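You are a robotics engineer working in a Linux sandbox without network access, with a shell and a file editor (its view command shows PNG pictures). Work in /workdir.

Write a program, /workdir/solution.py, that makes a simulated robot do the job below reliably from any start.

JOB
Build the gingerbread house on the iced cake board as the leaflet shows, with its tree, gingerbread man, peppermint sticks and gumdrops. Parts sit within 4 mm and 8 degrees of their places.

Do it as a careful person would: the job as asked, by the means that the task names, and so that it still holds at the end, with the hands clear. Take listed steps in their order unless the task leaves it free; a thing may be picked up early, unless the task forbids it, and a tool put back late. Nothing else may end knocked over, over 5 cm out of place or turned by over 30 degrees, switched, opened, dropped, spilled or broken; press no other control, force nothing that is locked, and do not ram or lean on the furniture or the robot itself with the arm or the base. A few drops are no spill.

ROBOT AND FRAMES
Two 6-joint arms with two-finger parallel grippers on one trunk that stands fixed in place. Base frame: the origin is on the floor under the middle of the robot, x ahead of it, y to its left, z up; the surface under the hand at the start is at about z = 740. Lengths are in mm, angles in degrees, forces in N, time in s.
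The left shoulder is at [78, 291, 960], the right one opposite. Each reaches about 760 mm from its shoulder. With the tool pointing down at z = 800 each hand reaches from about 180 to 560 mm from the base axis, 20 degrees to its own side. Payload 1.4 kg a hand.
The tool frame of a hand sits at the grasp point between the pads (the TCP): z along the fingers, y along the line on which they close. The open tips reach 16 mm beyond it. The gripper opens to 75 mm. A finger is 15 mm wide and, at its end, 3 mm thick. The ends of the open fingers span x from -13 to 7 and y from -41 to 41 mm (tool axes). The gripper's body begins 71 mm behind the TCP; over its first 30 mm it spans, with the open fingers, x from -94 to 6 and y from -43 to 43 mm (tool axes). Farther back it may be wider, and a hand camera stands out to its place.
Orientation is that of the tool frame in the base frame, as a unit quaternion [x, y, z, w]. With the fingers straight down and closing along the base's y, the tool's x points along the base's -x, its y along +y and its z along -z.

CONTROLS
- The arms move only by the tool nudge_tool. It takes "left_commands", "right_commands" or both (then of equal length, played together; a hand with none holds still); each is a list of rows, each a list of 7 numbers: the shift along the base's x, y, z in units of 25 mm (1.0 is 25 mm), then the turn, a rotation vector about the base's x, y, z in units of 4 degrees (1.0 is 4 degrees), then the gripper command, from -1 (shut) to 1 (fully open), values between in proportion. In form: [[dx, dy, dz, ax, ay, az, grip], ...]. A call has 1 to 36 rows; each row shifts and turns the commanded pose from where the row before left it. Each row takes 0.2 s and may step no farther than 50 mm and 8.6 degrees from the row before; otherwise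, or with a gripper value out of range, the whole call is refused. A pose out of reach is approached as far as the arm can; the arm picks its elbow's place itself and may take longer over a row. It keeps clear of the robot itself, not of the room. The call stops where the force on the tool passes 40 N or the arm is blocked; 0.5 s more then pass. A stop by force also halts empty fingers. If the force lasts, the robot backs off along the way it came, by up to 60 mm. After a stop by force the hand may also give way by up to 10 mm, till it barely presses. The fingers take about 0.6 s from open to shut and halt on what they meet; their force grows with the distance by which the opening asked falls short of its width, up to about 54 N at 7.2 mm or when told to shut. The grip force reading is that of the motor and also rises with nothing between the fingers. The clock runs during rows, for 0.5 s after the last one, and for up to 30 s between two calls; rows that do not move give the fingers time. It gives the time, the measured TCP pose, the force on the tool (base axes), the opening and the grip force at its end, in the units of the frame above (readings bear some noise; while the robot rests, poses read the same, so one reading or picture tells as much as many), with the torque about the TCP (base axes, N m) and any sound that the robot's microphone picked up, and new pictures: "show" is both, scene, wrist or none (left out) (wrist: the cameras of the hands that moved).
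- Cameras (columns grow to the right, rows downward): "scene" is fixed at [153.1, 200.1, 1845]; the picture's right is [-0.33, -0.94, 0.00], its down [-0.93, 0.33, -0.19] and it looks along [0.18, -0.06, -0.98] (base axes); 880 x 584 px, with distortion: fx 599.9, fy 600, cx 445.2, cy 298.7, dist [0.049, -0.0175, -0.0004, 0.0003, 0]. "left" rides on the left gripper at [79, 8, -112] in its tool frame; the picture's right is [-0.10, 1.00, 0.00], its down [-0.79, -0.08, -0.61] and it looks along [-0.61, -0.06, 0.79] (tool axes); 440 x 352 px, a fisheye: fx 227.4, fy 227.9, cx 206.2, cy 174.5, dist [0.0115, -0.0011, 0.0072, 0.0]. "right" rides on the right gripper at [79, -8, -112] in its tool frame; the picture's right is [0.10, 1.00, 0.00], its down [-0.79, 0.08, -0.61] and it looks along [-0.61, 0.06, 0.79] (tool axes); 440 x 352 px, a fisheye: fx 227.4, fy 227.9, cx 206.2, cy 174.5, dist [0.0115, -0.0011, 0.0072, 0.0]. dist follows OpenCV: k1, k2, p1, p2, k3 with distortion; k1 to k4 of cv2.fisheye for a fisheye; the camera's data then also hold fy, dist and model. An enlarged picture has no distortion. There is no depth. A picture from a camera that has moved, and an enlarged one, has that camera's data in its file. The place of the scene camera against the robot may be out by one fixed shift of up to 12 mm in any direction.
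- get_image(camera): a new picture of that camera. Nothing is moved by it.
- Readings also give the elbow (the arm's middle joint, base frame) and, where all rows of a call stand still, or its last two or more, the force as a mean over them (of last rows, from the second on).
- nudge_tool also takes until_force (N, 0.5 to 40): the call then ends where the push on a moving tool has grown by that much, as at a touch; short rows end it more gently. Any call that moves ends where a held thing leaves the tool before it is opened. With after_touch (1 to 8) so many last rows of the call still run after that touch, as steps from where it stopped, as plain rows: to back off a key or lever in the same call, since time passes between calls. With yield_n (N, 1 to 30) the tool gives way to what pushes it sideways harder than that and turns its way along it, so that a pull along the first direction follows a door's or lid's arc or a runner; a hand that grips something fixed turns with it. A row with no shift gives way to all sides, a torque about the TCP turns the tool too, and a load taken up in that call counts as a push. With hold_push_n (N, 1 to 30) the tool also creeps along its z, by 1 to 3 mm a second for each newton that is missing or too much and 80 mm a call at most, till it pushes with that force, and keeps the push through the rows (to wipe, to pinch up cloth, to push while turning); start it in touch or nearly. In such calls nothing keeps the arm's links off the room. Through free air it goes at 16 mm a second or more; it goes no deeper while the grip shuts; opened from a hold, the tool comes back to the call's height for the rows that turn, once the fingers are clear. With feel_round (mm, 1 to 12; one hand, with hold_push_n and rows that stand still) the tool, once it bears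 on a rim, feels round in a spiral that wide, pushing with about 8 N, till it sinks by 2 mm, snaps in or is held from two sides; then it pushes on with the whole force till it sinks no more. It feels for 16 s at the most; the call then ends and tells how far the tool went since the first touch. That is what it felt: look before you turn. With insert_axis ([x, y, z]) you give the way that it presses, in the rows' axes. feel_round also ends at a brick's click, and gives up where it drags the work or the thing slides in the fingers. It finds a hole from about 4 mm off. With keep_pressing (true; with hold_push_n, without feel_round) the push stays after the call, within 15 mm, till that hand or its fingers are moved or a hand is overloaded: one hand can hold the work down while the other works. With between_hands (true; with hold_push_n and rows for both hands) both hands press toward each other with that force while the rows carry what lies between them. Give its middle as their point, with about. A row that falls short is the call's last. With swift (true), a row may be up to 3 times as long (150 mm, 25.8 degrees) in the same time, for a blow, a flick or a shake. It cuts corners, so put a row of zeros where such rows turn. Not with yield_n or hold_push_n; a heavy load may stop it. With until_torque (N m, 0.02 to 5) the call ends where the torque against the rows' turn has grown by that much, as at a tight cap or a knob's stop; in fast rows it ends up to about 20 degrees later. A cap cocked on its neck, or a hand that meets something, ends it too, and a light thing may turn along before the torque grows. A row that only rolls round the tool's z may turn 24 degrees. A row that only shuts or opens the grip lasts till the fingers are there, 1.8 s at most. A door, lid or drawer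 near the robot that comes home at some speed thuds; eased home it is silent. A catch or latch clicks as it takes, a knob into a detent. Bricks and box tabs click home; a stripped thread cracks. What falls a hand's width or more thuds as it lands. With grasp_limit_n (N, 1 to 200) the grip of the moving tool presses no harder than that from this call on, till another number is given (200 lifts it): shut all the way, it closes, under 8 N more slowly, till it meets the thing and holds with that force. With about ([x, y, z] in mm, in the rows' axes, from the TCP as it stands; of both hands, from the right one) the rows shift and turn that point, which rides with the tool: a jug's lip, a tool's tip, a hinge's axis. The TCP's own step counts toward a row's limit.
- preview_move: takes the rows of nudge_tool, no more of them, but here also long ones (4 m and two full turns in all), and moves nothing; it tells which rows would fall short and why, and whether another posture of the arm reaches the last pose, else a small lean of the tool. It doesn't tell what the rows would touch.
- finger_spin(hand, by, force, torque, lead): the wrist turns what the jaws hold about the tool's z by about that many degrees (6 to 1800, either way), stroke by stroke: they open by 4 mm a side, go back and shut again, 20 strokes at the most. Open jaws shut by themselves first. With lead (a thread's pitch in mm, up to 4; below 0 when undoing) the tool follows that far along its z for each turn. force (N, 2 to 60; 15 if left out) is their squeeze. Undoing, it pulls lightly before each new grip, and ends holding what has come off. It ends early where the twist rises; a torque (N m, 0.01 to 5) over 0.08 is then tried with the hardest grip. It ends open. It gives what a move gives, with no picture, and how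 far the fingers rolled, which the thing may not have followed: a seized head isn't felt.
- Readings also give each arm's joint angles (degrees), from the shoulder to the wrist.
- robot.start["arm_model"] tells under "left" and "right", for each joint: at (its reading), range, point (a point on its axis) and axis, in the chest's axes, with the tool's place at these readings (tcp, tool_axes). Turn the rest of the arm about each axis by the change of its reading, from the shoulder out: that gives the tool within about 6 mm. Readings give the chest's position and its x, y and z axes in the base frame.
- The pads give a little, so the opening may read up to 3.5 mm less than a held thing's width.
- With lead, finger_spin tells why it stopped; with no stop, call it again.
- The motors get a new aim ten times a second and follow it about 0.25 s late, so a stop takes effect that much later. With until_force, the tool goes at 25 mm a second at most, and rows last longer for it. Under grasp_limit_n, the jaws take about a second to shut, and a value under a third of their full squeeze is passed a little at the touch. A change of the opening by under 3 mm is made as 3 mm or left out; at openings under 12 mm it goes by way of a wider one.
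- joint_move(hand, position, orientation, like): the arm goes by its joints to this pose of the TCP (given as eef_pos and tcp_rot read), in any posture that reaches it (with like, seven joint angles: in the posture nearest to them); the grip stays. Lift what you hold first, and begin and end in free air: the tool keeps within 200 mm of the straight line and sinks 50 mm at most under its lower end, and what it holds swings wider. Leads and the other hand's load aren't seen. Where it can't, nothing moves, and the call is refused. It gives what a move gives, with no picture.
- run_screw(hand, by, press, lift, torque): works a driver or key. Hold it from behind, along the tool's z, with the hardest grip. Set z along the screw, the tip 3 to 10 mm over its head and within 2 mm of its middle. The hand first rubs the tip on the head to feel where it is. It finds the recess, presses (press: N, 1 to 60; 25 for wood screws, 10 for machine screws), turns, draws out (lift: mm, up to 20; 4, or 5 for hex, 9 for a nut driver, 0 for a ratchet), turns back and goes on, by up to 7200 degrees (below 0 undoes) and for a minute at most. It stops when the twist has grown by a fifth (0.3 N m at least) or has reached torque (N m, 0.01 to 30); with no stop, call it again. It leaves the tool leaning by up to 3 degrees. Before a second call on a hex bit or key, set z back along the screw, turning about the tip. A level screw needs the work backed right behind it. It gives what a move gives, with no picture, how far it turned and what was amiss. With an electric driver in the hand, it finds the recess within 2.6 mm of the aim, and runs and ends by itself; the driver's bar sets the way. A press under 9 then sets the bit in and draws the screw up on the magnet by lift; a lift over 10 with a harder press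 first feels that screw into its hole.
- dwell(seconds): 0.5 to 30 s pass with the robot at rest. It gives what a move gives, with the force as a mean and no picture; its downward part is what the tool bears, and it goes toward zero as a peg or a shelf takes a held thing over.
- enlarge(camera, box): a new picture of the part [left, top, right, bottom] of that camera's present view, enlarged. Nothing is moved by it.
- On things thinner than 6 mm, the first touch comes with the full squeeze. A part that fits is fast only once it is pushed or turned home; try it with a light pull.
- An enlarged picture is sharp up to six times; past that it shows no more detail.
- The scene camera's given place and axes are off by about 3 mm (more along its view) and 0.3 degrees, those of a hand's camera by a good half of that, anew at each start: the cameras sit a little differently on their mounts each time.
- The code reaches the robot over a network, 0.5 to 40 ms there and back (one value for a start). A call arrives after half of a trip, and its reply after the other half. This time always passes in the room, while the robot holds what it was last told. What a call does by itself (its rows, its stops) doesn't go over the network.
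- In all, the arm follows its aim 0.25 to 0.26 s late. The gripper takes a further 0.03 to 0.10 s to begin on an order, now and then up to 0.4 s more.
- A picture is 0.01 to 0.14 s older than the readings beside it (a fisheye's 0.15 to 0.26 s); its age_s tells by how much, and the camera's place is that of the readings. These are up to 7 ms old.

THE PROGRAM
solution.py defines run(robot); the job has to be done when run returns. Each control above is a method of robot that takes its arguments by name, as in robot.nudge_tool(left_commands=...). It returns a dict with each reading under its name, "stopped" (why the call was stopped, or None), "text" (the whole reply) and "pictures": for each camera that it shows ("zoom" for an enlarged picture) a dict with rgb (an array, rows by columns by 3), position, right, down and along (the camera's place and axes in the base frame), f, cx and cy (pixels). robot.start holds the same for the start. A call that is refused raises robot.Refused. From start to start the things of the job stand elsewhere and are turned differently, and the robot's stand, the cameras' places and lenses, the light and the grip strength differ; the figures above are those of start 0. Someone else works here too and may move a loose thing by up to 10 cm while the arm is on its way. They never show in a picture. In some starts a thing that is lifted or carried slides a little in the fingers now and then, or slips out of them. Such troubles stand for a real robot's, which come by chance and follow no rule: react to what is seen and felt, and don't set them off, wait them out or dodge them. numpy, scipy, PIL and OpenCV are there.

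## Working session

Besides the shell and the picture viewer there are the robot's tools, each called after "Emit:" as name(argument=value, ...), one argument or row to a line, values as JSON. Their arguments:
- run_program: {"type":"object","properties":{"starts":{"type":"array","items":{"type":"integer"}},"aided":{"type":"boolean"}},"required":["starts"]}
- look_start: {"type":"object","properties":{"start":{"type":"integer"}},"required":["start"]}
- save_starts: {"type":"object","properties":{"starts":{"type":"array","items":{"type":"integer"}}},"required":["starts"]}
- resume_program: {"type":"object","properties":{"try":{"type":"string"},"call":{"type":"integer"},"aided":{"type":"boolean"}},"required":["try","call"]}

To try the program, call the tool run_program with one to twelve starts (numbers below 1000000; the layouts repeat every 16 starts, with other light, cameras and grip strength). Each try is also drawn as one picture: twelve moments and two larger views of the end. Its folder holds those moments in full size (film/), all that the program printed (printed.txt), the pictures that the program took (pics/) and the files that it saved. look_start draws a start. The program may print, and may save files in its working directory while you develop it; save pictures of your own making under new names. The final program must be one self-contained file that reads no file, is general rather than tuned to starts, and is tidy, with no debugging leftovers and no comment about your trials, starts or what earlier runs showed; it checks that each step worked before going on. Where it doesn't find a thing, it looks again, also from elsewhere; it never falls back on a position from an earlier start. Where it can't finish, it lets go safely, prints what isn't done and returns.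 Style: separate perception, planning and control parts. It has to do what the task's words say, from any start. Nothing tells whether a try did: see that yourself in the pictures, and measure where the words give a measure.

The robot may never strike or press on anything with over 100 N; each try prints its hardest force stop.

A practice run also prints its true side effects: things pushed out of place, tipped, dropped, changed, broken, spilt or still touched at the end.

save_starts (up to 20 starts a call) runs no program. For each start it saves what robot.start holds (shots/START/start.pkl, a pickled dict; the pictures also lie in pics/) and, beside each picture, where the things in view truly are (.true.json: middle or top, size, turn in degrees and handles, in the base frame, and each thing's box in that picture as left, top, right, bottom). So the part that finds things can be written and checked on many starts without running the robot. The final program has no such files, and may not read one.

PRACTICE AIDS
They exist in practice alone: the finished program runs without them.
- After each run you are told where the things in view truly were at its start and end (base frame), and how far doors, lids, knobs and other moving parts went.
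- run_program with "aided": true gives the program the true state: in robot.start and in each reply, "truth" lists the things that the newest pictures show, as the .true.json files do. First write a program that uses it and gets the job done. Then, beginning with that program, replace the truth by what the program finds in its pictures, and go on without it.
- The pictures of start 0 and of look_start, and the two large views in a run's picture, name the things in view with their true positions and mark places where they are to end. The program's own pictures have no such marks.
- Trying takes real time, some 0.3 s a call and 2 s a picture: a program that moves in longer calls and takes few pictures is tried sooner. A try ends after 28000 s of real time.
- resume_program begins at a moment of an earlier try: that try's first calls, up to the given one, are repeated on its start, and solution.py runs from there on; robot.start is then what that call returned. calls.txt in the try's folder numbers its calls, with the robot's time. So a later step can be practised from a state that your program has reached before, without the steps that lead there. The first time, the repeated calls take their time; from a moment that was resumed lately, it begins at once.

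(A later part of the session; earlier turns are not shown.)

```bash
cd /workdir/dev; cat src/f_kinematics.py src/g_arm.py src/h_scene.py
```

```text
from e_search import *

# ======================================================================================
# Kinematics
# ======================================================================================


def rotations(axis, angles):
    c, s = np.cos(angles), np.sin(angles)
    i, j = (axis + 1) % 3, (axis + 2) % 3
    R = np.zeros(np.shape(angles) + (3, 3))
    R[..., axis, axis], R[..., i, i], R[..., j, j], R[..., j, i], R[..., i, j] = 1, c, c, s, -s
    return R


class Linkage:
    """One arm: a turning base, three pitch joints, a side joint and a roll. Angles in radians."""

    JOINTS = [0, 1, 3, 4, 5, 6]

    def __init__(self, start, hand):
        model = start["arm_model"][hand]
        self.side = 1.0 if hand == "left" else -1.0
        self.limits = np.radians(np.array(model["range"])[self.JOINTS])
        at = np.radians(np.array(model["at"])[self.JOINTS])
        points, axes = (np.array(model[k])[self.JOINTS] for k in ("point", "axis"))
        wrist = points[4] + axes[4] * ((points[5] - points[4]) @ axes[4])
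        self.base = np.r_[points[0, :2], points[1, 2]] + np.round(start["chest position"])
        self.neck = np.linalg.norm((points[1] - points[0])[:2])
        self.lengths = np.linalg.norm(np.diff([*points[1:4], wrist], axis=0), axis=1)
        self.crook = at[1] + at[2] - np.arccos((points[3, 2] - points[2, 2]) / self.lengths[1])
        self.wrist_to_tcp = np.array(model["tool_axes"]) @ (np.array(model["tcp"]) - wrist)

    def frames(self, q):
        """The shoulder, elbow, pitch and wrist points, and the pose of the tool, for one or many postures."""
        q = np.asarray(q, float)
        swing = rotations(2, -self.side * q[..., 0])
        pitches = q[..., 1], q[..., 1] + q[..., 2] - self.crook, q[..., 1:4].sum(axis=-1)
        points = [self.base + swing[..., 0] * self.neck]
        for length, pitch in zip(self.lengths, pitches):
            points.append(points[-1] + length * (swing @ rotations(1, pitch))[..., 2])
        R = swing @ rotations(1, pitches[2]) @ rotations(0, self.side * (np.pi / 2 - q[..., 4])) \
            @ rotations(2, -self.side * q[..., 5])
        T = np.zeros(q.shape[:-1] + (4, 4))
        T[..., :3, :3], T[..., :3, 3], T[..., 3, 3] = R, points[-1] + R @ self.wrist_to_tcp, 1
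        return np.stack(points, axis=-2), T

    def tool(self, q):
        return self.frames(q)[1]

    def posture(self, T):
        """Joint angles for one or many tool poses, elbow up; nan where out of reach."""
        R = T[..., :3, :3]
        wrist = T[..., :3, 3] - R @ self.wrist_to_tcp - self.base
        heading = np.arctan2(wrist[..., 1], wrist[..., 0])
        local = rotations(2, -heading) @ R
        pitch = np.arctan2(local[..., 0, 2], local[..., 2, 2]) % (2 * np.pi)
        lean = -np.arcsin(np.clip(local[..., 1, 2], -1, 1))
        roll = np.arctan2(local[..., 1, 0], local[..., 1, 1])
        upper, fore, last = self.lengths
        out = np.hypot(wrist[..., 0], wrist[..., 1]) - self.neck - last * np.sin(pitch)
        up = wrist[..., 2] - last * np.cos(pitch)
        cosine = (out ** 2 + up ** 2 - upper ** 2 - fore ** 2) / (2 * upper * fore)
        bend = np.arccos(np.where(np.abs(cosine) <= 1, cosine, np.nan))
        shoulder = np.arctan2(out, up) - np.arctan2(fore * np.sin(bend), upper + fore * np.cos(bend))
        elbow = bend + self.crook
        return np.stack([-self.side * heading, shoulder, elbow, pitch - shoulder - elbow,
                         np.pi / 2 - self.side * lean, -self.side * roll], axis=-1)

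    def slopes(self, q):
        """The tool's pose, and its motion (in its own axes) with each joint."""
        T = self.tool(q + np.vstack([np.zeros(6), 1e-5 * np.eye(6)]))
        D = inverse(T[0]) @ T[1:]
        return T[0], np.c_[D[:, :3, 3], D[:, 2, 1], D[:, 0, 2], D[:, 1, 0]].T / 1e-5

    def nearest(self, T, q):
        """The posture near q that brings the tool to T, or as close to it as the arm reaches."""
        exact = self.posture(T)
        if np.all(np.isfinite(exact)) and exact[2] - self.crook > 0.15:
            return exact
        scale = np.array([1, 1, 1, 200, 200, 200])
        for _ in range(6):
            now, J = self.slopes(q)
            J, miss = J * scale[:, None], pose_twist(inverse(now) @ T) * scale
            q = q + np.linalg.solve(J.T @ J + 400 * np.eye(6), J.T @ miss)
        return q
from f_kinematics import *

# ======================================================================================
# Control: one arm with its hand and camera
# ======================================================================================

ROW_MM, ROW_DEGREES, MOST_ROWS = 25.0, 4.0, 36
TRAVEL_PACE, CAREFUL_PACE, FINE_PACE = 34.0, 12.0, 4.0
# Friction and play leave a joint short of its aim by the same amount only if it always comes from the same side.
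USUAL_SIDES = np.array([1, 1, 1, -1, 1, 1])
LEAST_BEND = np.radians(9)
RUN_UP = np.radians([0.9, 0.6, 1.2, 1.2, 1.8, 5.0])
MOST_LAG = np.radians([1.5, 1.5, 2.0, 2.5, 2.5, 3.0])


class Trouble(Exception):
    """A step did not go as planned."""


class Interrupted(Trouble):
    """The robot ended a move before its last row."""


def pose_in(reading, hand):
    return pose(Rotation.from_quat(reading[hand + "_tcp_rot"]).as_matrix(), reading[hand + "_eef_pos"])


def camera_pose(picture):
    axes = np.array([picture["right"], picture["down"], picture["along"]]).T
    return pose(Rotation.from_matrix(axes).as_matrix(), picture["position"])


class Arm:
    """Keeps three postures apart: the one aimed at, the one read (aim + lag) and the true one (read + bias)."""

    def __init__(self, robot, hand):
        self.robot, self.hand, self.linkage = robot, hand, Linkage(robot.start, hand)
        picture = robot.start["pictures"][hand]
        self.aim = pose_in(robot.start, hand)
        self.tool = Body(hand + " hand", self.aim, PALM)
        self.camera = Body(hand + " camera", inverse(self.aim) @ camera_pose(picture), parent=self.tool)
        self.fingers = [Body("finger", np.eye(4), FINGERS[side], self.tool) for side in (1, -1)]
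        self.links = [Body("link", np.eye(4), block((-36, -36, -30), (36, 36, length + 20), UNSURE))
                      for length in self.linkage.lengths[:2]]
        self.parts = [self.tool, *self.fingers, *self.links]
        self.lens = View(picture, self.camera)
        self.offsets, self.bias, self.lag = np.zeros((3, 6))
        self.opening, self.held = WIDEST, None
        self._note(robot.start)

    def _note(self, reading):
        joints = np.radians(np.array(reading[self.hand + "_joint angles"])[Linkage.JOINTS])
        self.read = self.linkage.nearest(pose_in(reading, self.hand), joints)
        self.gap, self.squeeze = reading[self.hand + "_finger_gap"], reading[self.hand + "_finger_force"]
        for side, finger in zip((1, -1), self.fingers):
            finger.local = shift(y=side * self.gap / 2)
        self.set_bias(self.bias)

    def set_bias(self, bias):
        self.bias = bias
        joints, self.tool.local = self.linkage.frames(self.posture)
        for link, first, last in zip(self.links, joints, joints[1:]):
            along = unit(last - first)
            across = unit(np.cross(Z, along))
            link.local = pose(np.c_[across, np.cross(along, across), along], first)

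    def adopt_tool_pose(self):
        """Takes the tool's pose, as pictures have corrected it, for the true one."""
        self.set_bias(self.linkage.nearest(self.tool.local, self.posture) - self.read)

    @property
    def posture(self):
        return self.read + self.bias

    @property
    def aimed(self):
        return self.linkage.nearest(self.aim, self.read)

    @property
    def limits(self):
        limits = self.linkage.limits + self.offsets[:, None]
        limits[2, 0] = self.linkage.crook + LEAST_BEND + max(self.offsets[2], 0)
        return limits

    def _timed(self, postures, pace):
        """Tool poses, one for each row, along the postures: about pace mm apart, closer at both ends."""
        fine = np.vstack([np.linspace(a, b, 16, endpoint=False) for a, b in zip(postures, postures[1:])] + [postures[-1:]])
        T = self.linkage.tool(fine)
        turns = Rotation.from_matrix(T[1:, :3, :3] @ T[:-1, :3, :3].transpose(0, 2, 1)).magnitude()
        steps = np.maximum(np.linalg.norm(np.diff(T[:, :3, 3], axis=0), axis=1), 270 * turns)
        way = np.r_[0, np.cumsum(steps + 1e-9)]
        count = int(np.ceil(way[-1] / pace + min(way[-1] / pace, 2.0)))
        speed = np.minimum(np.minimum(np.arange(count) + 1, count - np.arange(count)), 3)
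        marks = np.cumsum(speed) / speed.sum() * way[-1]
        return list(self.linkage.tool(np.stack([np.interp(marks, way, joint) for joint in fine.T], axis=1)))

    def _send(self, poses, **options):
        for first in range(0, len(poses), MOST_ROWS):
            line = [self.aim, *poses[first:first + MOST_ROWS]]
            rows = [[*((b[:3, 3] - a[:3, 3]) / ROW_MM).tolist(),
                     *(np.degrees(rot_log(b @ inverse(a))) / ROW_DEGREES).tolist(), 2 * self.opening / WIDEST - 1]
                    for a, b in zip(line, line[1:])]
            reply = self.robot.nudge_tool(**{self.hand + "_commands": rows}, **options)
            self._note(reply)
            self.aim = line[-1]
            if reply["stopped"] or "out of reach" in reply["text"]:
                log("INTERRUPTED", self.hand, reply["stopped"], [l for l in reply["text"].split("\n") if "reach" in l])
                self.aim = self.linkage.tool(self.read - self.lag)
                raise Interrupted(reply["stopped"] or "out of reach")

    def follow(self, *legs, **options):
        """Each leg is (true postures, pace); the arm pauses at the end of each."""
        poses, last = [], self.aimed
        low, high = self.linkage.limits.T + np.radians([[0.4], [-0.4]])
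        low[2] = self.linkage.crook + 0.75 * LEAST_BEND
        for postures, pace in legs:
            aims = np.vstack([last, np.clip(np.array(postures) - self.bias - self.lag, low, high)])
            poses += self._timed(aims, pace)
            poses, last = poses + poses[-1:], aims[-1]
        self._send(poses, **options)

    def line(self, first, last):
        """True postures along the straight line between two tool poses."""
        postures = [self.linkage.nearest(first, self.posture)]
        for share in np.linspace(0, 1, int(gap_between(first, last)[0] / 10) + 2)[1:]:
            postures.append(self.linkage.nearest(blend(first, last, share), postures[-1]))
        return postures

    def run_up(self, posture, heading=-Z):
        """The posture from which to come to rest at this one, ready to move on along the heading."""
        rates = posture - self.linkage.nearest(shift(*(-8 * heading)) @ self.linkage.tool(posture), posture)
        return posture - rates - RUN_UP * np.where(np.abs(rates) > np.radians(0.12), np.sign(rates), USUAL_SIDES)

    def settle(self, posture, heading=-Z, route=()):
        """Comes to rest at a true posture in free air, by way of the route and a run-up."""
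        legs = [([*route, self.run_up(posture, heading)], TRAVEL_PACE), ([posture], 2 * FINE_PACE)]
        self.follow(*legs)
        self.lag = self.read - self.aimed
        if np.any(np.abs(self.lag) > MOST_LAG):
            log("RESYNC", self.hand, np.degrees(self.lag))
            self.aim, self.lag = self.linkage.tool(self.read), np.zeros(6)

    def grip(self, opening, rows=3, **options):
        self.opening = float(opening)
        self._send([self.aim] * rows, **options)

    def picture(self, box=None):
        if box is None:
            return View(self.robot.get_image(camera=self.hand)["pictures"][self.hand], self.camera)
        return View(self.robot.enlarge(camera=self.hand, box=[int(v) for v in box])["pictures"]["zoom"], self.camera)

    def close_up(self, points, margin=14, least=84):
        """An enlarged picture of the part of the view that holds these points of the world."""
        pixels = self.lens.pixels(apply(inverse(self.camera.world), points))
        pixels = pixels[np.isfinite(pixels[:, 0])]
        if not len(pixels):
            return self.picture()
        low, high = (np.clip(p, (50, 0), (370, 205)) for p in (pixels.min(axis=0) - margin, pixels.max(axis=0) + margin))
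        half = np.clip((high - low) / 2, least / 2, 115)
        middle = np.clip((low + high) / 2, half, self.lens.size - half)
        return self.picture([*(middle - half), *(middle + half)])
from g_arm import *

# ======================================================================================
# Perception: the arms' joint offsets, and where the things of the job stand
# ======================================================================================

BOARD_TOP = TABLE_Z + BOARD_THICKNESS
MOUNT_LOW, MOUNT_HIGH = np.array([-80, -440, 794]), np.array([163, 440, 861])
PACKED = {"wide rack": zip(("wall", "wall", "doorway gable", "window gable"), (shift(0, y, RACK_FLOOR) for y in RACK_SLOTS)),
          "narrow rack": zip(("door", "man", "lower tree half", "upper tree half"), (shift(0, y, RACK_FLOOR) for y in RACK_SLOTS)),
          "stick holder": [("stick", shift(x, 0, 4)) for x in (-20, 20)]}
PACKED = {name: list(parts) for name, parts in PACKED.items()}
# What stands on the table, with the turn (degrees) after which it looks the same, and the step to seek it by.
STANDING = {"board": (360, 4), "wide rack": (360, 6), "narrow rack": (360, 6), "roof": (180, 6), "chimney": (180, 15),
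            "stick holder": (180, 10), "red gumdrop": (1, 1), "green gumdrop": (1, 1), "yellow gumdrop": (1, 1)}
STANDING_DOUBTS = {"wide rack": (0, 180), "narrow rack": (0, 180), "chimney": (0, 90)}
SURE_SHARE, LEAST_SHARE = 0.75, 0.5


def standing(mm, degrees):
    return mm, mm, 0.01, 0.002, 0.002, degrees


class Calibration:
    """Fits each arm's joint offsets, and the board's place, to where the hand cameras saw the board."""

    MIDDLE, NOISE = shift(-20, 0, 110), np.r_[0.7, 0.7, 0.7, np.radians([0.25, 0.25, 0.25])]

    def __init__(self, arms, board):
        self.arms, self.board, self.sightings = arms, board, []

    def add(self, arm):
        self.sightings.append((self.arms.index(arm), arm.read, inverse(self.board.world) @ arm.camera.world))

    def _misses(self, v):
        board = shift(v[12], v[13], BOARD_TOP) @ turn(Z, v[14])
        found = [v[:12] / 4]
        for i, read, seen in self.sightings:
            arm = self.arms[i]
            reckoned = arm.linkage.tool(read + np.radians(v[6 * i:6 * i + 6])) @ self.MIDDLE
            found.append(pose_twist(inverse(reckoned) @ board @ seen @ inverse(arm.camera.local) @ self.MIDDLE) / self.NOISE)
        return np.concatenate(found)

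    def solve(self):
        """Gives the typical miss, in units of the expected noise."""
        first = np.r_[np.degrees([a.offsets for a in self.arms]).ravel(), self.board.local[:2, 3], yaw_of(self.board.local)]
        result = least_squares(self._misses, first, loss="soft_l1", ftol=1e-4)
        self.board.local = shift(*result.x[12:14], BOARD_TOP) @ turn(Z, result.x[14])
        for arm, offsets in zip(self.arms, np.radians(result.x[:12]).reshape(2, 6)):
            arm.offsets = offsets
            arm.set_bias(offsets)
        return float(np.sqrt(np.mean(result.fun[12:] ** 2)))


class Scene:
    """The things of the job, as Bodies named for their shapes; what stands on a thing has it as its parent."""

    def __init__(self, arms):
        self.arms, self.things, self.tints, self.places = arms, [], {}, {}
        self.board = self.add("board")
        self.mount = Body("mount", np.eye(4), block(MOUNT_LOW, MOUNT_HIGH, HAND))
        self.unseen = [Body("unseen", np.eye(4), block((170, -600, TABLE_Z), (700, 620, 860), UNSURE))]
        self.table, self.seen_from = [(0, 0, -1)], None
        self.far_edge = np.array([[0.0], [560.0], [20.0]])

    def add(self, name):
        thing = Body(name, np.eye(4), SHAPES[name])
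        self.things += [thing, *(Body(part, T, SHAPES[part], thing) for part, T in PACKED.get(name, ()))]
        return thing

    def family(self, thing):
        return [b for b in self.things if thing in b.chain()]

    def named(self, name):
        return [b for b in self.things if b.name == name]

    def other(self, arm):
        return self.arms[1 - self.arms.index(arm)]

    def snapshot(self, arm, view, known=()):
        return Snapshot(view, self.tints.get(arm, 0), [*known, self.mount, *(b for a in self.arms for b in a.parts)])

    def near(self, point, reach=300):
        """The bodies that may hide something at a point, or show behind it."""
        close = [b for b in self.things if np.linalg.norm(b.world[:2, 3] - point[:2]) < reach]
        return [*close, self.mount, *(b for arm in self.arms for b in arm.parts)]

    def on_table(self, point):
        return np.all([a * point[0] + b * point[1] + c < 0 for a, b, c in self.table], axis=0)

    def seek(self, thing, snapshots, area=WORK_AREA, spread=(2, 0.5), count=10):
        """Puts a thing where the snapshots show it best; gives the share of its outline that shows there."""
        family, (period, step) = self.family(thing), STANDING[thing.name]
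        mesh = joined([b.mesh.moved(inverse(thing.world) @ b.world) for b in family])
        field = ColourField(snapshots, area, np.linalg.norm(np.abs(mesh.triangles).max(axis=(0, 1))[:2]) + 20)
        height, trials = BOARD_TOP if thing is self.board else TABLE_Z, []

        def allowed(x, y):
            """The leaflet's pictures, beyond the board and the racks, are not to be taken for small things."""
            corner = self.board.world[:2, 3] - (0, 100)
            return self.on_table((x, y)) & ((x < corner[0]) | (y < corner[1]) | thing.name.endswith(("board", "rack")))

        for score, T in field.candidates(mesh, height, np.arange(0, period, step), count, allowed):
            for yaw in STANDING_DOUBTS.get(thing.name, (0,)):
                thing.local = T @ turn(Z, yaw)
                share, seen_from = self._verify(family, apply(thing.world, colour_marks(mesh)[0][0][1]), snapshots, spread)
                trials.append((share * score ** 0.25, share, thing.local, seen_from))
            if max(trial[1] for trial in trials) > SURE_SHARE:
                break
        log("seek", thing.name, [(round(t[1], 2), *np.round(t[2][:2, 3]).astype(int).tolist(), round(yaw_of(t[2]))) for t in trials])
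        _, share, thing.local, self.seen_from = max(trials, key=lambda trial: trial[0])
        return share

    def _verify(self, family, points, snapshots, spread):
        """Fits a thing to the snapshots that show it largest; gives its support and the pose of their first camera."""
        def worth(s):
            size = s.view.f[0] / np.linalg.norm((s.view.camera.world - family[0].world)[:3, 3])
            return s.sample(points[None])[1].mean() ** 2 * np.sqrt(size)

        views = [s.view.fixed() for s in sorted(snapshots, key=worth, reverse=True)[:3] if worth(s) > 0.1]
        if not views:
            return 0.0, snapshots[0].view.camera.world
        free = {family[0]: standing(10, 10), **{v.camera: np.repeat(spread, 3) for v in views}}
        others = [b for b in self.near(family[0].position) if b in self.things or b is self.mount]
        fit = Fit(views, family, others, free, (16, 12, 9, 7, 5, 3))
        return float(np.mean([fit.support([b])[1] for b in family])), views[0].camera.world

    def place_mount(self, views):
        """The plate that carries the arms overhangs the table; where its edge shows, its place is measured."""
        self.mount.mesh = block((MOUNT_HIGH[0] - 300, -380, MOUNT_LOW[2]), (MOUNT_HIGH[0], 380, MOUNT_HIGH[2]), HAND)
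        fit = Fit(views, [self.mount], [], {self.mount: (5, 0.01, 0.01, 0.002, 0.002, 0.3)}, (20, 14, 9, 6))
        self.mount.mesh = block(MOUNT_LOW, MOUNT_HIGH, HAND)
        log("mount", fit.support([self.mount]), self.mount.local[0, 3], yaw_of(self.mount.local))

    def loose(self, name):
        return [b for b in self.named(name) if b.parent is not self.board]

    @contextmanager
    def supposing(self, thing, parent, local):
        before = thing.parent, thing.local
        thing.parent, thing.local = parent, local
        try:
            yield
        finally:
            thing.parent, thing.local = before

    def backdrop(self, y, z):
        """How far ahead the room is free: the leaflet leans away behind the things, and other gear stands upright."""
        y_marks, edge, lean = self.far_edge
        return np.interp(y, y_marks, edge) + np.clip(0.5 * (z - TABLE_Z), 0, np.interp(y, y_marks, lean))

    def note_far_edge(self):
        points = np.vstack([apply(b.world, surface(b.mesh, 4.0)[0]) for b in self.things])
        y = np.arange(-700, 701, 20.0)
        beside = np.maximum(np.abs(points[:, 1] - y[:, None]) - 100, 0)
        edge = np.maximum(np.max(points[:, 0] - 0.5 * beside, axis=1) + 30, 495)
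        self.far_edge = y, edge, np.clip(y - self.board.world[1, 3] + 40, 30, 110)
```

```bash
cd /workdir/dev; cat src/i_space.py src/j_plan.py src/k_moves.py
```

```text
from h_scene import *

# ======================================================================================
# Planning: free space, routes and viewpoints
# ======================================================================================

BACKDROP_TOP = 1030.0
LIMIT_MARGIN = np.radians([3, 3, 6, 2, 4, 7])
FAR = 60.0
TUCKED = np.radians([0, -25, 100, 83, 90, 0])


def carried(T, points):
    """Points of the tool's frame under each of many tool poses."""
    return points @ T[:, :3, :3].transpose(0, 2, 1) + T[:, None, :3, 3]


def arm_balls(arm, postures, gap):
    """Centres (for each posture) and radii of the balls that fill a hand and then the arm's links."""
    joints, T = arm.linkage.frames(postures)
    hand = hand_balls(gap)
    links = [np.linspace(joints[:, i], joints[:, i + 1], count, axis=1) for i, count in enumerate((8, 8, 3))]
    return np.concatenate([carried(T, hand[:, :3]), *links], axis=1), np.r_[hand[:, 3], np.full(19, 42.0)]


def within_limits(arm, postures, share=1.0):
    low, high = arm.limits.T
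    with np.errstate(invalid="ignore"):
        return np.all((postures > low + share * LIMIT_MARGIN) & (postures < high - share * LIMIT_MARGIN), axis=-1)


class Space:
    """The room that one arm has among the things, the table, the backdrop and the robot itself."""

    def __init__(self, scene, arm, without=(), other_postures=None):
        self.scene, self.arm = scene, arm
        things = [b for b in scene.unseen or scene.things if b not in without and arm.tool not in b.chain()]
        self.tree = cKDTree(np.vstack([np.zeros(3), *(apply(b.world, surface(b.mesh, 4.0)[0]) for b in things)]))
        other = scene.other(arm)
        self.others = np.array([(*other.linkage.base, 60)])
        for posture in [other.posture] if other_postures is None else other_postures:
            centres, radii = arm_balls(other, posture[None], other.gap)
            tips = (*apply(other.linkage.tool(posture), (-5, 0, 0)), 85 if other.held else 55)
            self.others = np.vstack([self.others, np.c_[centres[0], radii + 12][radii > 15], tips])

    def things_at(self, centres):
        return np.minimum(self.tree.query(centres, distance_upper_bound=FAR + 42)[0], centres[..., 2] - TABLE_Z)

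    def room_at(self, centres):
        x, y, z = np.moveaxis(centres, -1, 0)
        backdrop = np.maximum(self.scene.backdrop(y, z) - x, z - BACKDROP_TOP)
        local = apply(inverse(self.scene.mount.world), centres)
        mount = np.linalg.norm(np.maximum(np.maximum(MOUNT_LOW - local, local - MOUNT_HIGH), 0), axis=-1)
        return np.minimum(backdrop, mount)

    def robot_at(self, centres):
        return np.min(np.linalg.norm(centres[..., None, :] - self.others[:, :3], axis=-1) - self.others[:, 3], axis=-1)

    def clearance(self, postures, gap, load=None):
        """The least distance to anything, for each posture; load is points in the tool's frame."""
        postures = np.reshape(postures, (-1, 6))
        if not np.all(np.isfinite(postures)):
            return np.full(len(postures), -FAR)
        centres, radii = arm_balls(self.arm, postures, gap)
        hand, upper_arm = slice(0, -19), slice(-19, -11)
        large = radii > 7
        trunk = np.concatenate([centres[:, upper_arm], np.tile(self.arm.linkage.base - 55 * Z, (len(centres), 1, 1))], 1)
        own = np.linalg.norm(centres[:, hand][:, large[hand], None] - trunk[:, None], axis=-1).min(axis=-1) - 42
        found = [self.things_at(centres) - radii, self.room_at(centres) - radii,
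                 self.robot_at(centres[:, large]) - radii[large], own - radii[hand][large[hand]]]
        if load is not None:
            points = carried(self.arm.linkage.tool(postures), load)
            found += [self.things_at(points), self.room_at(points), self.robot_at(points[:, ::8])]
        self.found = found  # DEV
        return np.minimum(np.concatenate(found, axis=1).min(axis=1), FAR)

    def is_open(self, first, last, gap, load, margin):
        """Whether the joints can go straight from one posture to another; the ends may be tighter than the way."""
        count = int(np.max(np.abs(last - first) * (550, 550, 450, 300, 200, 130)) / 10) + 2
        postures = np.linspace(first, last, count)
        tips = self.arm.linkage.tool(postures)[:, :3, 3]
        found = self.clearance(postures, gap, load)
        ends = [found[i] - 2 + 0.25 * np.linalg.norm(tips - tips[i], axis=1) for i in (0, -1)]
        return bool(np.all(found >= np.minimum(margin, np.minimum(*ends))))

    def route(self, first, last, gap, load=None, margin=22.0):
        """Postures to pass between two postures, or None; it rises over things, or draws the arm in."""
        def escapes(posture):
            T = self.arm.linkage.tool(posture)
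            raised = [self.arm.linkage.posture(shift(z=h) @ T) for h in (35, 80, 130)]
            raised += [posture - np.radians([0, a, b, 0, 0, 0]) for a, b in ((8, 0), (16, 0), (20, -8), (28, 0))]
            tucked = np.r_[posture[0], TUCKED[1:4], posture[4:]]
            ways = [[]] + [[q] for q in raised if within_limits(self.arm, q)]
            return ways + [way + [tucked] for way in ways]

        @lru_cache(maxsize=None)
        def open_leg(a, b):
            return self.is_open(np.array(a), np.array(b), gap, load, margin)

        ways = [[first, *a, *b[::-1], last] for a in escapes(first) for b in escapes(last)]
        for way in sorted(ways, key=lambda w: np.sum(np.abs(np.diff(w, axis=0))[:, :4].max(axis=1) + 0.1)):
            stops = way[1:-1]
            if np.all(self.clearance(stops, gap, load) >= margin) if stops else True:
                if all(open_leg(tuple(a), tuple(b)) for a, b in zip(way, way[1:])):
                    return stops
        return None


def viewpoints(arm, target, distances, elevations, rolls=(0,), row=80):
    """Postures, with their camera poses, that show the target in the clear upper half of the picture."""
    heading = np.degrees(np.arctan2(*(target - arm.linkage.base)[1::-1]))
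    aside = turn(X, np.degrees((row - arm.lens.centre[1]) / arm.lens.f[1]))
    cameras = np.array([shift(*target) @ turn(Z, heading + azimuth + 90) @ turn(X, 90 + elevation) @ turn(Z, roll)
                        @ shift(z=-distance) @ aside for azimuth, elevation, distance, roll
                        in product(range(-120, 121, 20), elevations, distances, rolls)])
    postures = arm.linkage.posture(cameras @ inverse(arm.camera.local))
    good = within_limits(arm, postures)
    return postures[good], cameras[good]


def load_of(arm):
    """Points of the part that an arm holds, in the tool's frame."""
    return apply(arm.held.local, surface(arm.held.mesh, 8.0)[0]) if arm.held else None


def spread_out(postures, count):
    """So many postures that differ most from each other, in an order that makes a short tour."""
    scaled = postures * (1, 1, 1, 1, 1, 0.6)
    chosen = [int(np.argmin(np.linalg.norm(scaled - scaled.mean(axis=0), axis=1)))]
    while len(chosen) < min(count, len(postures)):
        chosen.append(int(np.linalg.norm(scaled[:, None] - scaled[chosen], axis=2).min(axis=1).argmax()))
    tour = [chosen.pop(0)]
    while chosen:
        tour.append(chosen.pop(int(np.abs(scaled[chosen] - scaled[tour[-1]]).max(axis=1).argmin())))
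    return postures[tour]


def watching_postures(scene, arm, points, normals, lowest=0.0, other_postures=None, count=14):
    """Postures from which an arm's camera shows much of a surface, the best first; long normals count for more."""
    middle = points.mean(axis=0)
    nearest = max(210, 2.2 * np.linalg.norm(points - middle, axis=1).max())
    postures, cameras = viewpoints(arm, middle, nearest + np.array([0, 60, 120, 190]), (20, 30, 40, 50, 62, 75), (-35, 0, 35))
    postures, cameras = np.vstack([postures, arm.posture]), np.concatenate([cameras, arm.camera.world[None]])
    eyes = cameras[:, :3, 3]
    facing = np.maximum(unit(eyes - middle) @ normals.T, 0)
    pixels = arm.lens.pixels(np.einsum("nji,nj->ni", cameras[:, :3, :3], middle - eyes))
    framed = np.all(np.abs(pixels - (arm.lens.centre[0], 80)) < (120, 45), axis=1)
    framed &= arm.linkage.tool(postures)[:, 2, 3] > lowest
    ease = framed * (1 - 0.08 * np.abs(postures - arm.posture).max(axis=1)) / np.sqrt(np.linalg.norm(eyes - middle, axis=1))
    ease[-1] *= 1.25
    space, found, tried = Space(scene, arm, other_postures=other_postures), [], []
    bodies = [b for b in scene.near(middle) if b not in arm.parts]
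    for i in np.argsort(-ease * facing.mean(axis=1)):
        if len(found) == count or ease[i] <= 0:
            break
        if all(np.linalg.norm(eyes[i] - eyes[k]) > 60 for k in tried) and space.clearance(postures[i], arm.gap)[0] > 25:
            rays = apply(inverse(cameras[i]), points)
            shown = Sight(Body("camera", cameras[i]), bodies).cast(unit(rays))[0] > np.linalg.norm(rays, axis=1) - 2
            tried.append(i)
            if np.sum(facing[i] * shown) > 0.15 * np.sum(facing[i]):
                found.append((ease[i] * np.mean(facing[i] * shown), i))
    return [postures[i] for _, i in sorted(found, reverse=True)]
from i_space import *

# ======================================================================================
# Planning: which hand takes a part, and how
# ======================================================================================

DOWN = turn(Y, 180)
PAD_DEPTH = 7.0
# Where the middle of the pads may lie on a part: (x, z) in its frame, and the same mirrored.
GRIP_SPOTS = {"wall": [(0, 42), (20, 42), (0, 51)], "window gable": [(0, 84), (24, 70)], "doorway gable": [(0, 82), (24, 68)],
              "door": [(0, 34), (0, 40), (5, 37)], "man": [(0, 34), (0, 44)], "lower tree half": [(0, 31), (12, 43), (11, 63)],
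              "upper tree half": [(14, 43), (18, 41), (13, 64)], "roof": [(0, 16)], "chimney": [(0, 39)], "stick": [(0, 48)],
              "red gumdrop": [(0, 11.5)], "green gumdrop": [(0, 11.5)], "yellow gumdrop": [(0, 11.5)]}
# A tree half can also be taken edge to edge, by its top branches: their height and span.
EDGE_GRIPS = dict.fromkeys(("lower tree half", "upper tree half"), (61.5, 35.2))
LIFT_OUT = 32.0
# By how much the fingers are opened beyond a part's width.
PICK_MARGIN, PLACE_MARGIN = 20.0, 9.0
LEAST_CLEARANCE = 1.0


class Grasp:
    """The tool's pose in a part's frame, with the width between the fingers and how awkward it is."""

    def __init__(self, x, z, yaw, tilt, width, cost=0.0):
        self.local = shift(x, 0, z) @ turn(Z, yaw) @ turn(Y, tilt) @ DOWN @ shift(z=-PAD_DEPTH)
        self.width, self.cost = width, cost + (tilt / 35) ** 2 + (x / 30) ** 2


@lru_cache(maxsize=None)
def grasps(name):
    spots = sorted({(side * x, z) for x, z in GRIP_SPOTS[name] for side in (1, -1)})
    if name in COOKIES:
        widths = {0: COOKIE, 180: COOKIE}
    elif name == "chimney":
        widths = {0: 30, 90: 36, 180: 30, 270: 36}
    else:
        widths = dict.fromkeys(range(0, 360, 15), 10 if name == "stick" else 19.5)
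    tilts = range(-60, 61, 5)
    found = [Grasp(x, z, yaw, tilt, widths[yaw]) for (x, z), yaw, tilt in product(spots, widths, tilts)]
    if name in EDGE_GRIPS:
        found += [Grasp(0, EDGE_GRIPS[name][0], yaw, tilt, EDGE_GRIPS[name][1], 2.5) for yaw, tilt in product((90, 270), tilts)]
    points = surface(SHAPES[name], 4.0)[0]
    return [g for g in found if apply(inverse(g.local), points)[:, 2].min() > -54]


def strain(arm, poses):
    """How hard tool poses are on an arm: small well inside its range, infinite outside."""
    postures = arm.linkage.posture(poses)
    low, high = arm.limits.T
    room = np.minimum(postures - low, high - postures) - LIMIT_MARGIN
    with np.errstate(invalid="ignore", over="ignore"):
        return np.where(np.all(room > 0, axis=-1), 2 * np.exp(-room / np.radians([8, 8, 12, 2, 8, 8])).sum(axis=-1), np.inf)


def raised(T, heights, direction=Z):
    """One or many poses, moved by each of the heights; the heights run along a new first axis."""
    return np.array([shift(*(h * direction)) @ T for h in heights])


class Transfer:
    """A way to move one part: the arm, the grasp, the part's lean as it is taken, and its place on the board."""

    def __init__(self, part, step, arm, grasp, lean, place, cost):
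        self.part, self.step, self.arm, self.grasp, self.lean, self.place, self.cost = part, step, arm, grasp, lean, place, cost

    def pick_pose(self):
        return self.part.world @ turn(X, self.lean) @ self.grasp.local


def reachable_transfers(arms, part, step, board):
    """All transfers that the arms can reach with the board at that pose, the easiest first."""
    options = grasps(part.name)
    G, own = np.array([g.local for g in options]), np.array([g.cost for g in options])
    leans = (0, -3, 3, -6, 6, -9, 9, -11, 11) if part.name in COOKIES else (0,)
    found = []
    for arm in arms:
        picks = np.array([strain(arm, raised(part.world @ turn(X, lean) @ G, (0, LIFT_OUT))).max(axis=0) + (lean / 6) ** 2
                          for lean in leans])
        for place in step.places:
            T = board @ place
            costs = own + picks.min(axis=0) + strain(arm, raised(T @ G, (0, step.entry + 14), T[:3, 2])).max(axis=0)
            found += [Transfer(part, step, arm, options[i], leans[picks[:, i].argmin()], place, costs[i]) for i in np.nonzero(costs < 99)[0]]
    return sorted(found, key=lambda transfer: transfer.cost)


def plan_transfer(scene, part, step):
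    """The transfer that is easiest on the arm and leaves the hand most room; None if there is none."""
    spaces = {arm: Space(scene, arm, without=[part], other_postures=[]) for arm in scene.arms}

    def crowding(arm, poses, gap):
        room = spaces[arm].clearance(arm.linkage.posture(poses), gap).min()
        return 4 * np.exp(-(room - LEAST_CLEARANCE) / 3) if room > LEAST_CLEARANCE else np.inf

    picks, best, tried = {}, None, 0
    for transfer in reachable_transfers(scene.arms, part, step, scene.board.world):
        if best and (transfer.cost > best.cost or tried > 150):
            break
        arm, grasp, T = transfer.arm, transfer.grasp, scene.board.world @ transfer.place
        if (arm, grasp) not in picks:
            picks[arm, grasp] = crowding(arm, raised(transfer.pick_pose(), (3, 18, LIFT_OUT)), grasp.width + PICK_MARGIN)
        if np.isfinite(picks[arm, grasp]):
            transfer.cost += picks[arm, grasp] + crowding(arm, raised(T @ grasp.local, (3, 15, 35), T[:3, 2]), grasp.width + PLACE_MARGIN)
            tried += 1
            if transfer.cost < (best.cost if best else np.inf):
                best = transfer
    return best


def plan_group(scene, steps):
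    """Transfers for as many of the steps as can be done, in the best order and with the best choice of parts."""
    plans = [[]]
    for step in steps:
        for part in scene.loose(step.name):
            first = plan_transfer(scene, part, step)
            if first:
                with scene.supposing(part, scene.board, first.place):
                    plans.append([first, *plan_group(scene, [s for s in steps if s is not step])])
    return min(plans, key=lambda plan: (-len(plan), sum(transfer.cost for transfer in plan)))
from j_plan import *

# ======================================================================================
# Control: travelling, looking and surveying the table
# ======================================================================================

SURVEY = np.radians([(-22, -21, 108, 83, 90, 0), (-14, -4, 80, 83, 90, 0), (-5, -25, 100, 83, 90, 0),
                     (16, -4, 80, 83, 90, 0), (22, -21, 108, 83, 90, 0), (45, -25, 100, 83, 90, 0)])
SURVEY_BOXES = (45, 0, 225, 180), (195, 0, 375, 180)
PARKED = TUCKED + np.radians([-25, 0, 0, 0, 0, 0])
SEARCH_HEIGHT, SEARCH_REACH = 880.0, 130.0
FINGERS_BOX = (96, 0, 316, 180)
HAND_SPREAD = (2.5, 2.5, 2.5, 0.6, 0.6, 0.6)
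LOOSE = ("wide rack", "narrow rack", "roof", "roof", "chimney", "stick holder", "red gumdrop", "green gumdrop",
         "yellow gumdrop")




def travel(scene, arm, posture, heading=-Z):
    """Brings an arm to rest at a posture, round everything; the other arm makes way if it has to."""
    def route():
        space, load = Space(scene, arm), load_of(arm)
        goal = arm.run_up(posture, heading)
        if space.robot_at(arm_balls(arm, posture[None], arm.gap)[0]).min() < 45:
            return None
        for margin in (22, 12, 6):
            stops = space.route(arm.posture, goal, max(arm.gap, arm.opening), load, margin)
            if stops is not None:
                return stops
        return None

    stops, other = route(), scene.other(arm)
    if stops is None and not other.held and np.abs(other.posture - PARKED).max() > 0.2:
        travel(scene, other, PARKED)
        stops = route()
    if stops is None:
        raise Trouble(f"no way for the {arm.hand} arm")
    arm.set_bias(arm.offsets)
    arm.settle(posture, heading, stops)


def travel_to_any(scene, arm, postures):
    """Goes to the first of the postures to which there is a way; tells whether there was one."""
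    for posture in postures:
        if np.abs(posture - arm.posture).max() < 1e-6:
            return True
        stops = Space(scene, arm).route(arm.posture, arm.run_up(posture), arm.gap, load_of(arm))
        if stops is not None:
            arm.set_bias(arm.offsets)
            arm.settle(posture, route=stops)
            return True
    return False


def sweep(scene, arm):
    """Enlarged pictures of an arm's side of the table, and whole ones of its middle, each with the posture read."""
    tiles, wide = [], []
    for posture in SURVEY:
        travel(scene, arm, posture)
        tiles += [(arm.read, arm.picture(box)) for box in SURVEY_BOXES]
        if posture[0] > np.radians(10):
            wide.append((arm.read, arm.picture()))
    return tiles, wide


def snapshots_of(scene, arm, shots):
    """The pictures of a sweep, placed by the joint offsets as they are known now."""
    now, snapshots = arm.tool.local, []
    for read, view in shots:
        arm.tool.local = arm.linkage.tool(read + arm.offsets)
        snapshots.append(Snapshot(view, scene.tints.get(arm, 0), [scene.mount, arm.tool, *arm.fingers]))
    arm.tool.local = now
    return snapshots


def sight_board(scene, arm, view):
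    """Corrects the tool's pose by a picture of the board, without trusting it much; tells whether that worked."""
    board, tool = scene.board, arm.tool.local
    fit = Fit([view], [board], arm.parts, {arm.tool: (15, 15, 15, 4, 4, 4)}, (24, 18, 12, 9, 7, 5, 3))
    if fit.support([board])[1] < 0.72:
        known, arm.tool.local = board.local, tool
        scene.seek(board, [scene.snapshot(arm, view)], known[:2, 3] + [(-80, -80), (80, 80)], (15, 4))
        arm.tool.local = known @ inverse(board.local) @ scene.seen_from @ inverse(arm.camera.local)
        board.local = known
        fit = Fit([view], [board], arm.parts, {arm.tool: (15, 15, 15, 4, 4, 4)}, (9, 5, 3))
    log("board", arm.hand, fit.support([board]), gap_between(tool, arm.tool.local))
    return fit.support([board])[1] > 0.72 and fit.support([board])[0] > 100


def calibrate(scene):
    """Each hand looks at the board from many postures; the same pictures tell where its camera sits."""
    calibration, placed = Calibration(scene.arms, scene.board), []
    for arm in scene.arms:
        travel(scene, scene.other(arm), PARKED)
        postures, _ = viewpoints(arm, scene.board.position, (240, 300, 360, 410), range(45, 90, 10), range(-40, 41, 20))
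        views = []
        for posture in spread_out(postures[Space(scene, arm).clearance(postures, arm.gap) > 35], 8):
            if travel_to_any(scene, arm, [posture]):
                view = arm.picture(FINGERS_BOX)
                if sight_board(scene, arm, view):
                    views.append(view)
                    placed.append(view.fixed(scene.board))
                    calibration.add(arm)
                    calibration.solve()
        if len(views) < 4:
            raise Trouble(f"the {arm.hand} camera does not see the board")
        before = arm.camera.local  # DEV
        Fit(views, arm.fingers, arm.parts, {arm.camera: (1.5, 1.5, 1.5, 0.05, 0.05, 0.05)}, (10, 5, 3))
        log("hand-eye", pose_twist(inverse(before) @ arm.camera.local)[:3], "miss", calibration.solve(), np.degrees(arm.offsets))
    calibration.solve()
    scene.place_mount(placed)


def search(scene, thing):
    """Looks for a thing on the table: round where it was thought to be, from several sides, and then everywhere."""
    last, known = thing.local, [b for b in scene.things if thing not in b.chain()]
    spots = [np.array(spot) for spot in product((230, 420, 600), range(-440, 561, 200))]
    spots = [last[:2, 3]] * 3 + sorted(filter(scene.on_table, spots), key=lambda spot: np.linalg.norm(spot - last[:2, 3]))
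    snapshots = []
    for spot in spots:
        area = np.clip(spot + [(-SEARCH_REACH,), (SEARCH_REACH,)], *WORK_AREA)
        cells = np.array([(x, y, TABLE_Z + 10) for x in np.linspace(*area[:, 0], 9) for y in np.linspace(*area[:, 1], 9)])
        unseen = 0.3 ** sum((s.sample(cells[None])[1][0] for s in snapshots), np.zeros(len(cells)))
        thing.local = shift(z=-200) @ last
        for arm in sorted(scene.arms, key=lambda a: (bool(a.held), np.linalg.norm(a.linkage.base[:2] - spot))):
            if travel_to_any(scene, arm, watching_postures(scene, arm, cells, np.outer(unseen, Z), SEARCH_HEIGHT)):
                snapshots.append(scene.snapshot(arm, arm.close_up(cells), known))
                if scene.seek(thing, snapshots, area, (4, 1)) > LEAST_SHARE:
                    return
                break
    thing.local = shift(z=-200) @ last
    raise Trouble(f"the {thing.name} is not to be found")


def survey(scene):
    """Finds the board, calibrates the arms on it, and finds all other things."""
    tiles, sightings = {}, []
    for arm in scene.arms:
        travel(scene, scene.other(arm), PARKED)
        tiles[arm], wide = sweep(scene, arm)
        scene.tints[arm] = table_tint(snapshots_of(scene, arm, tiles[arm]))
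        for snapshot in snapshots_of(scene, arm, wide):
            share = scene.seek(scene.board, [snapshot], np.array([(230, -200), (680, 260)]), (15, 4), 3)
            sightings.append((share, scene.board.local))
    scene.board.local = max(sightings, key=lambda sighting: sighting[0])[1]
    calibrate(scene)
    snapshots = [s for arm in scene.arms for s in snapshots_of(scene, arm, tiles[arm])]
    scene.table = table_outline(snapshots)
    found, doubtful = scene.board, []
    for name in LOOSE:
        for snapshot in snapshots:
            snapshot.cover(scene.family(found))
        found = scene.add(name)
        if scene.seek(found, snapshots) < LEAST_SHARE:
            found.local = shift(z=-200) @ found.local
            doubtful.append(found)
    for thing in doubtful:
        search(scene, thing)
    scene.unseen = []
    scene.note_far_edge()
```

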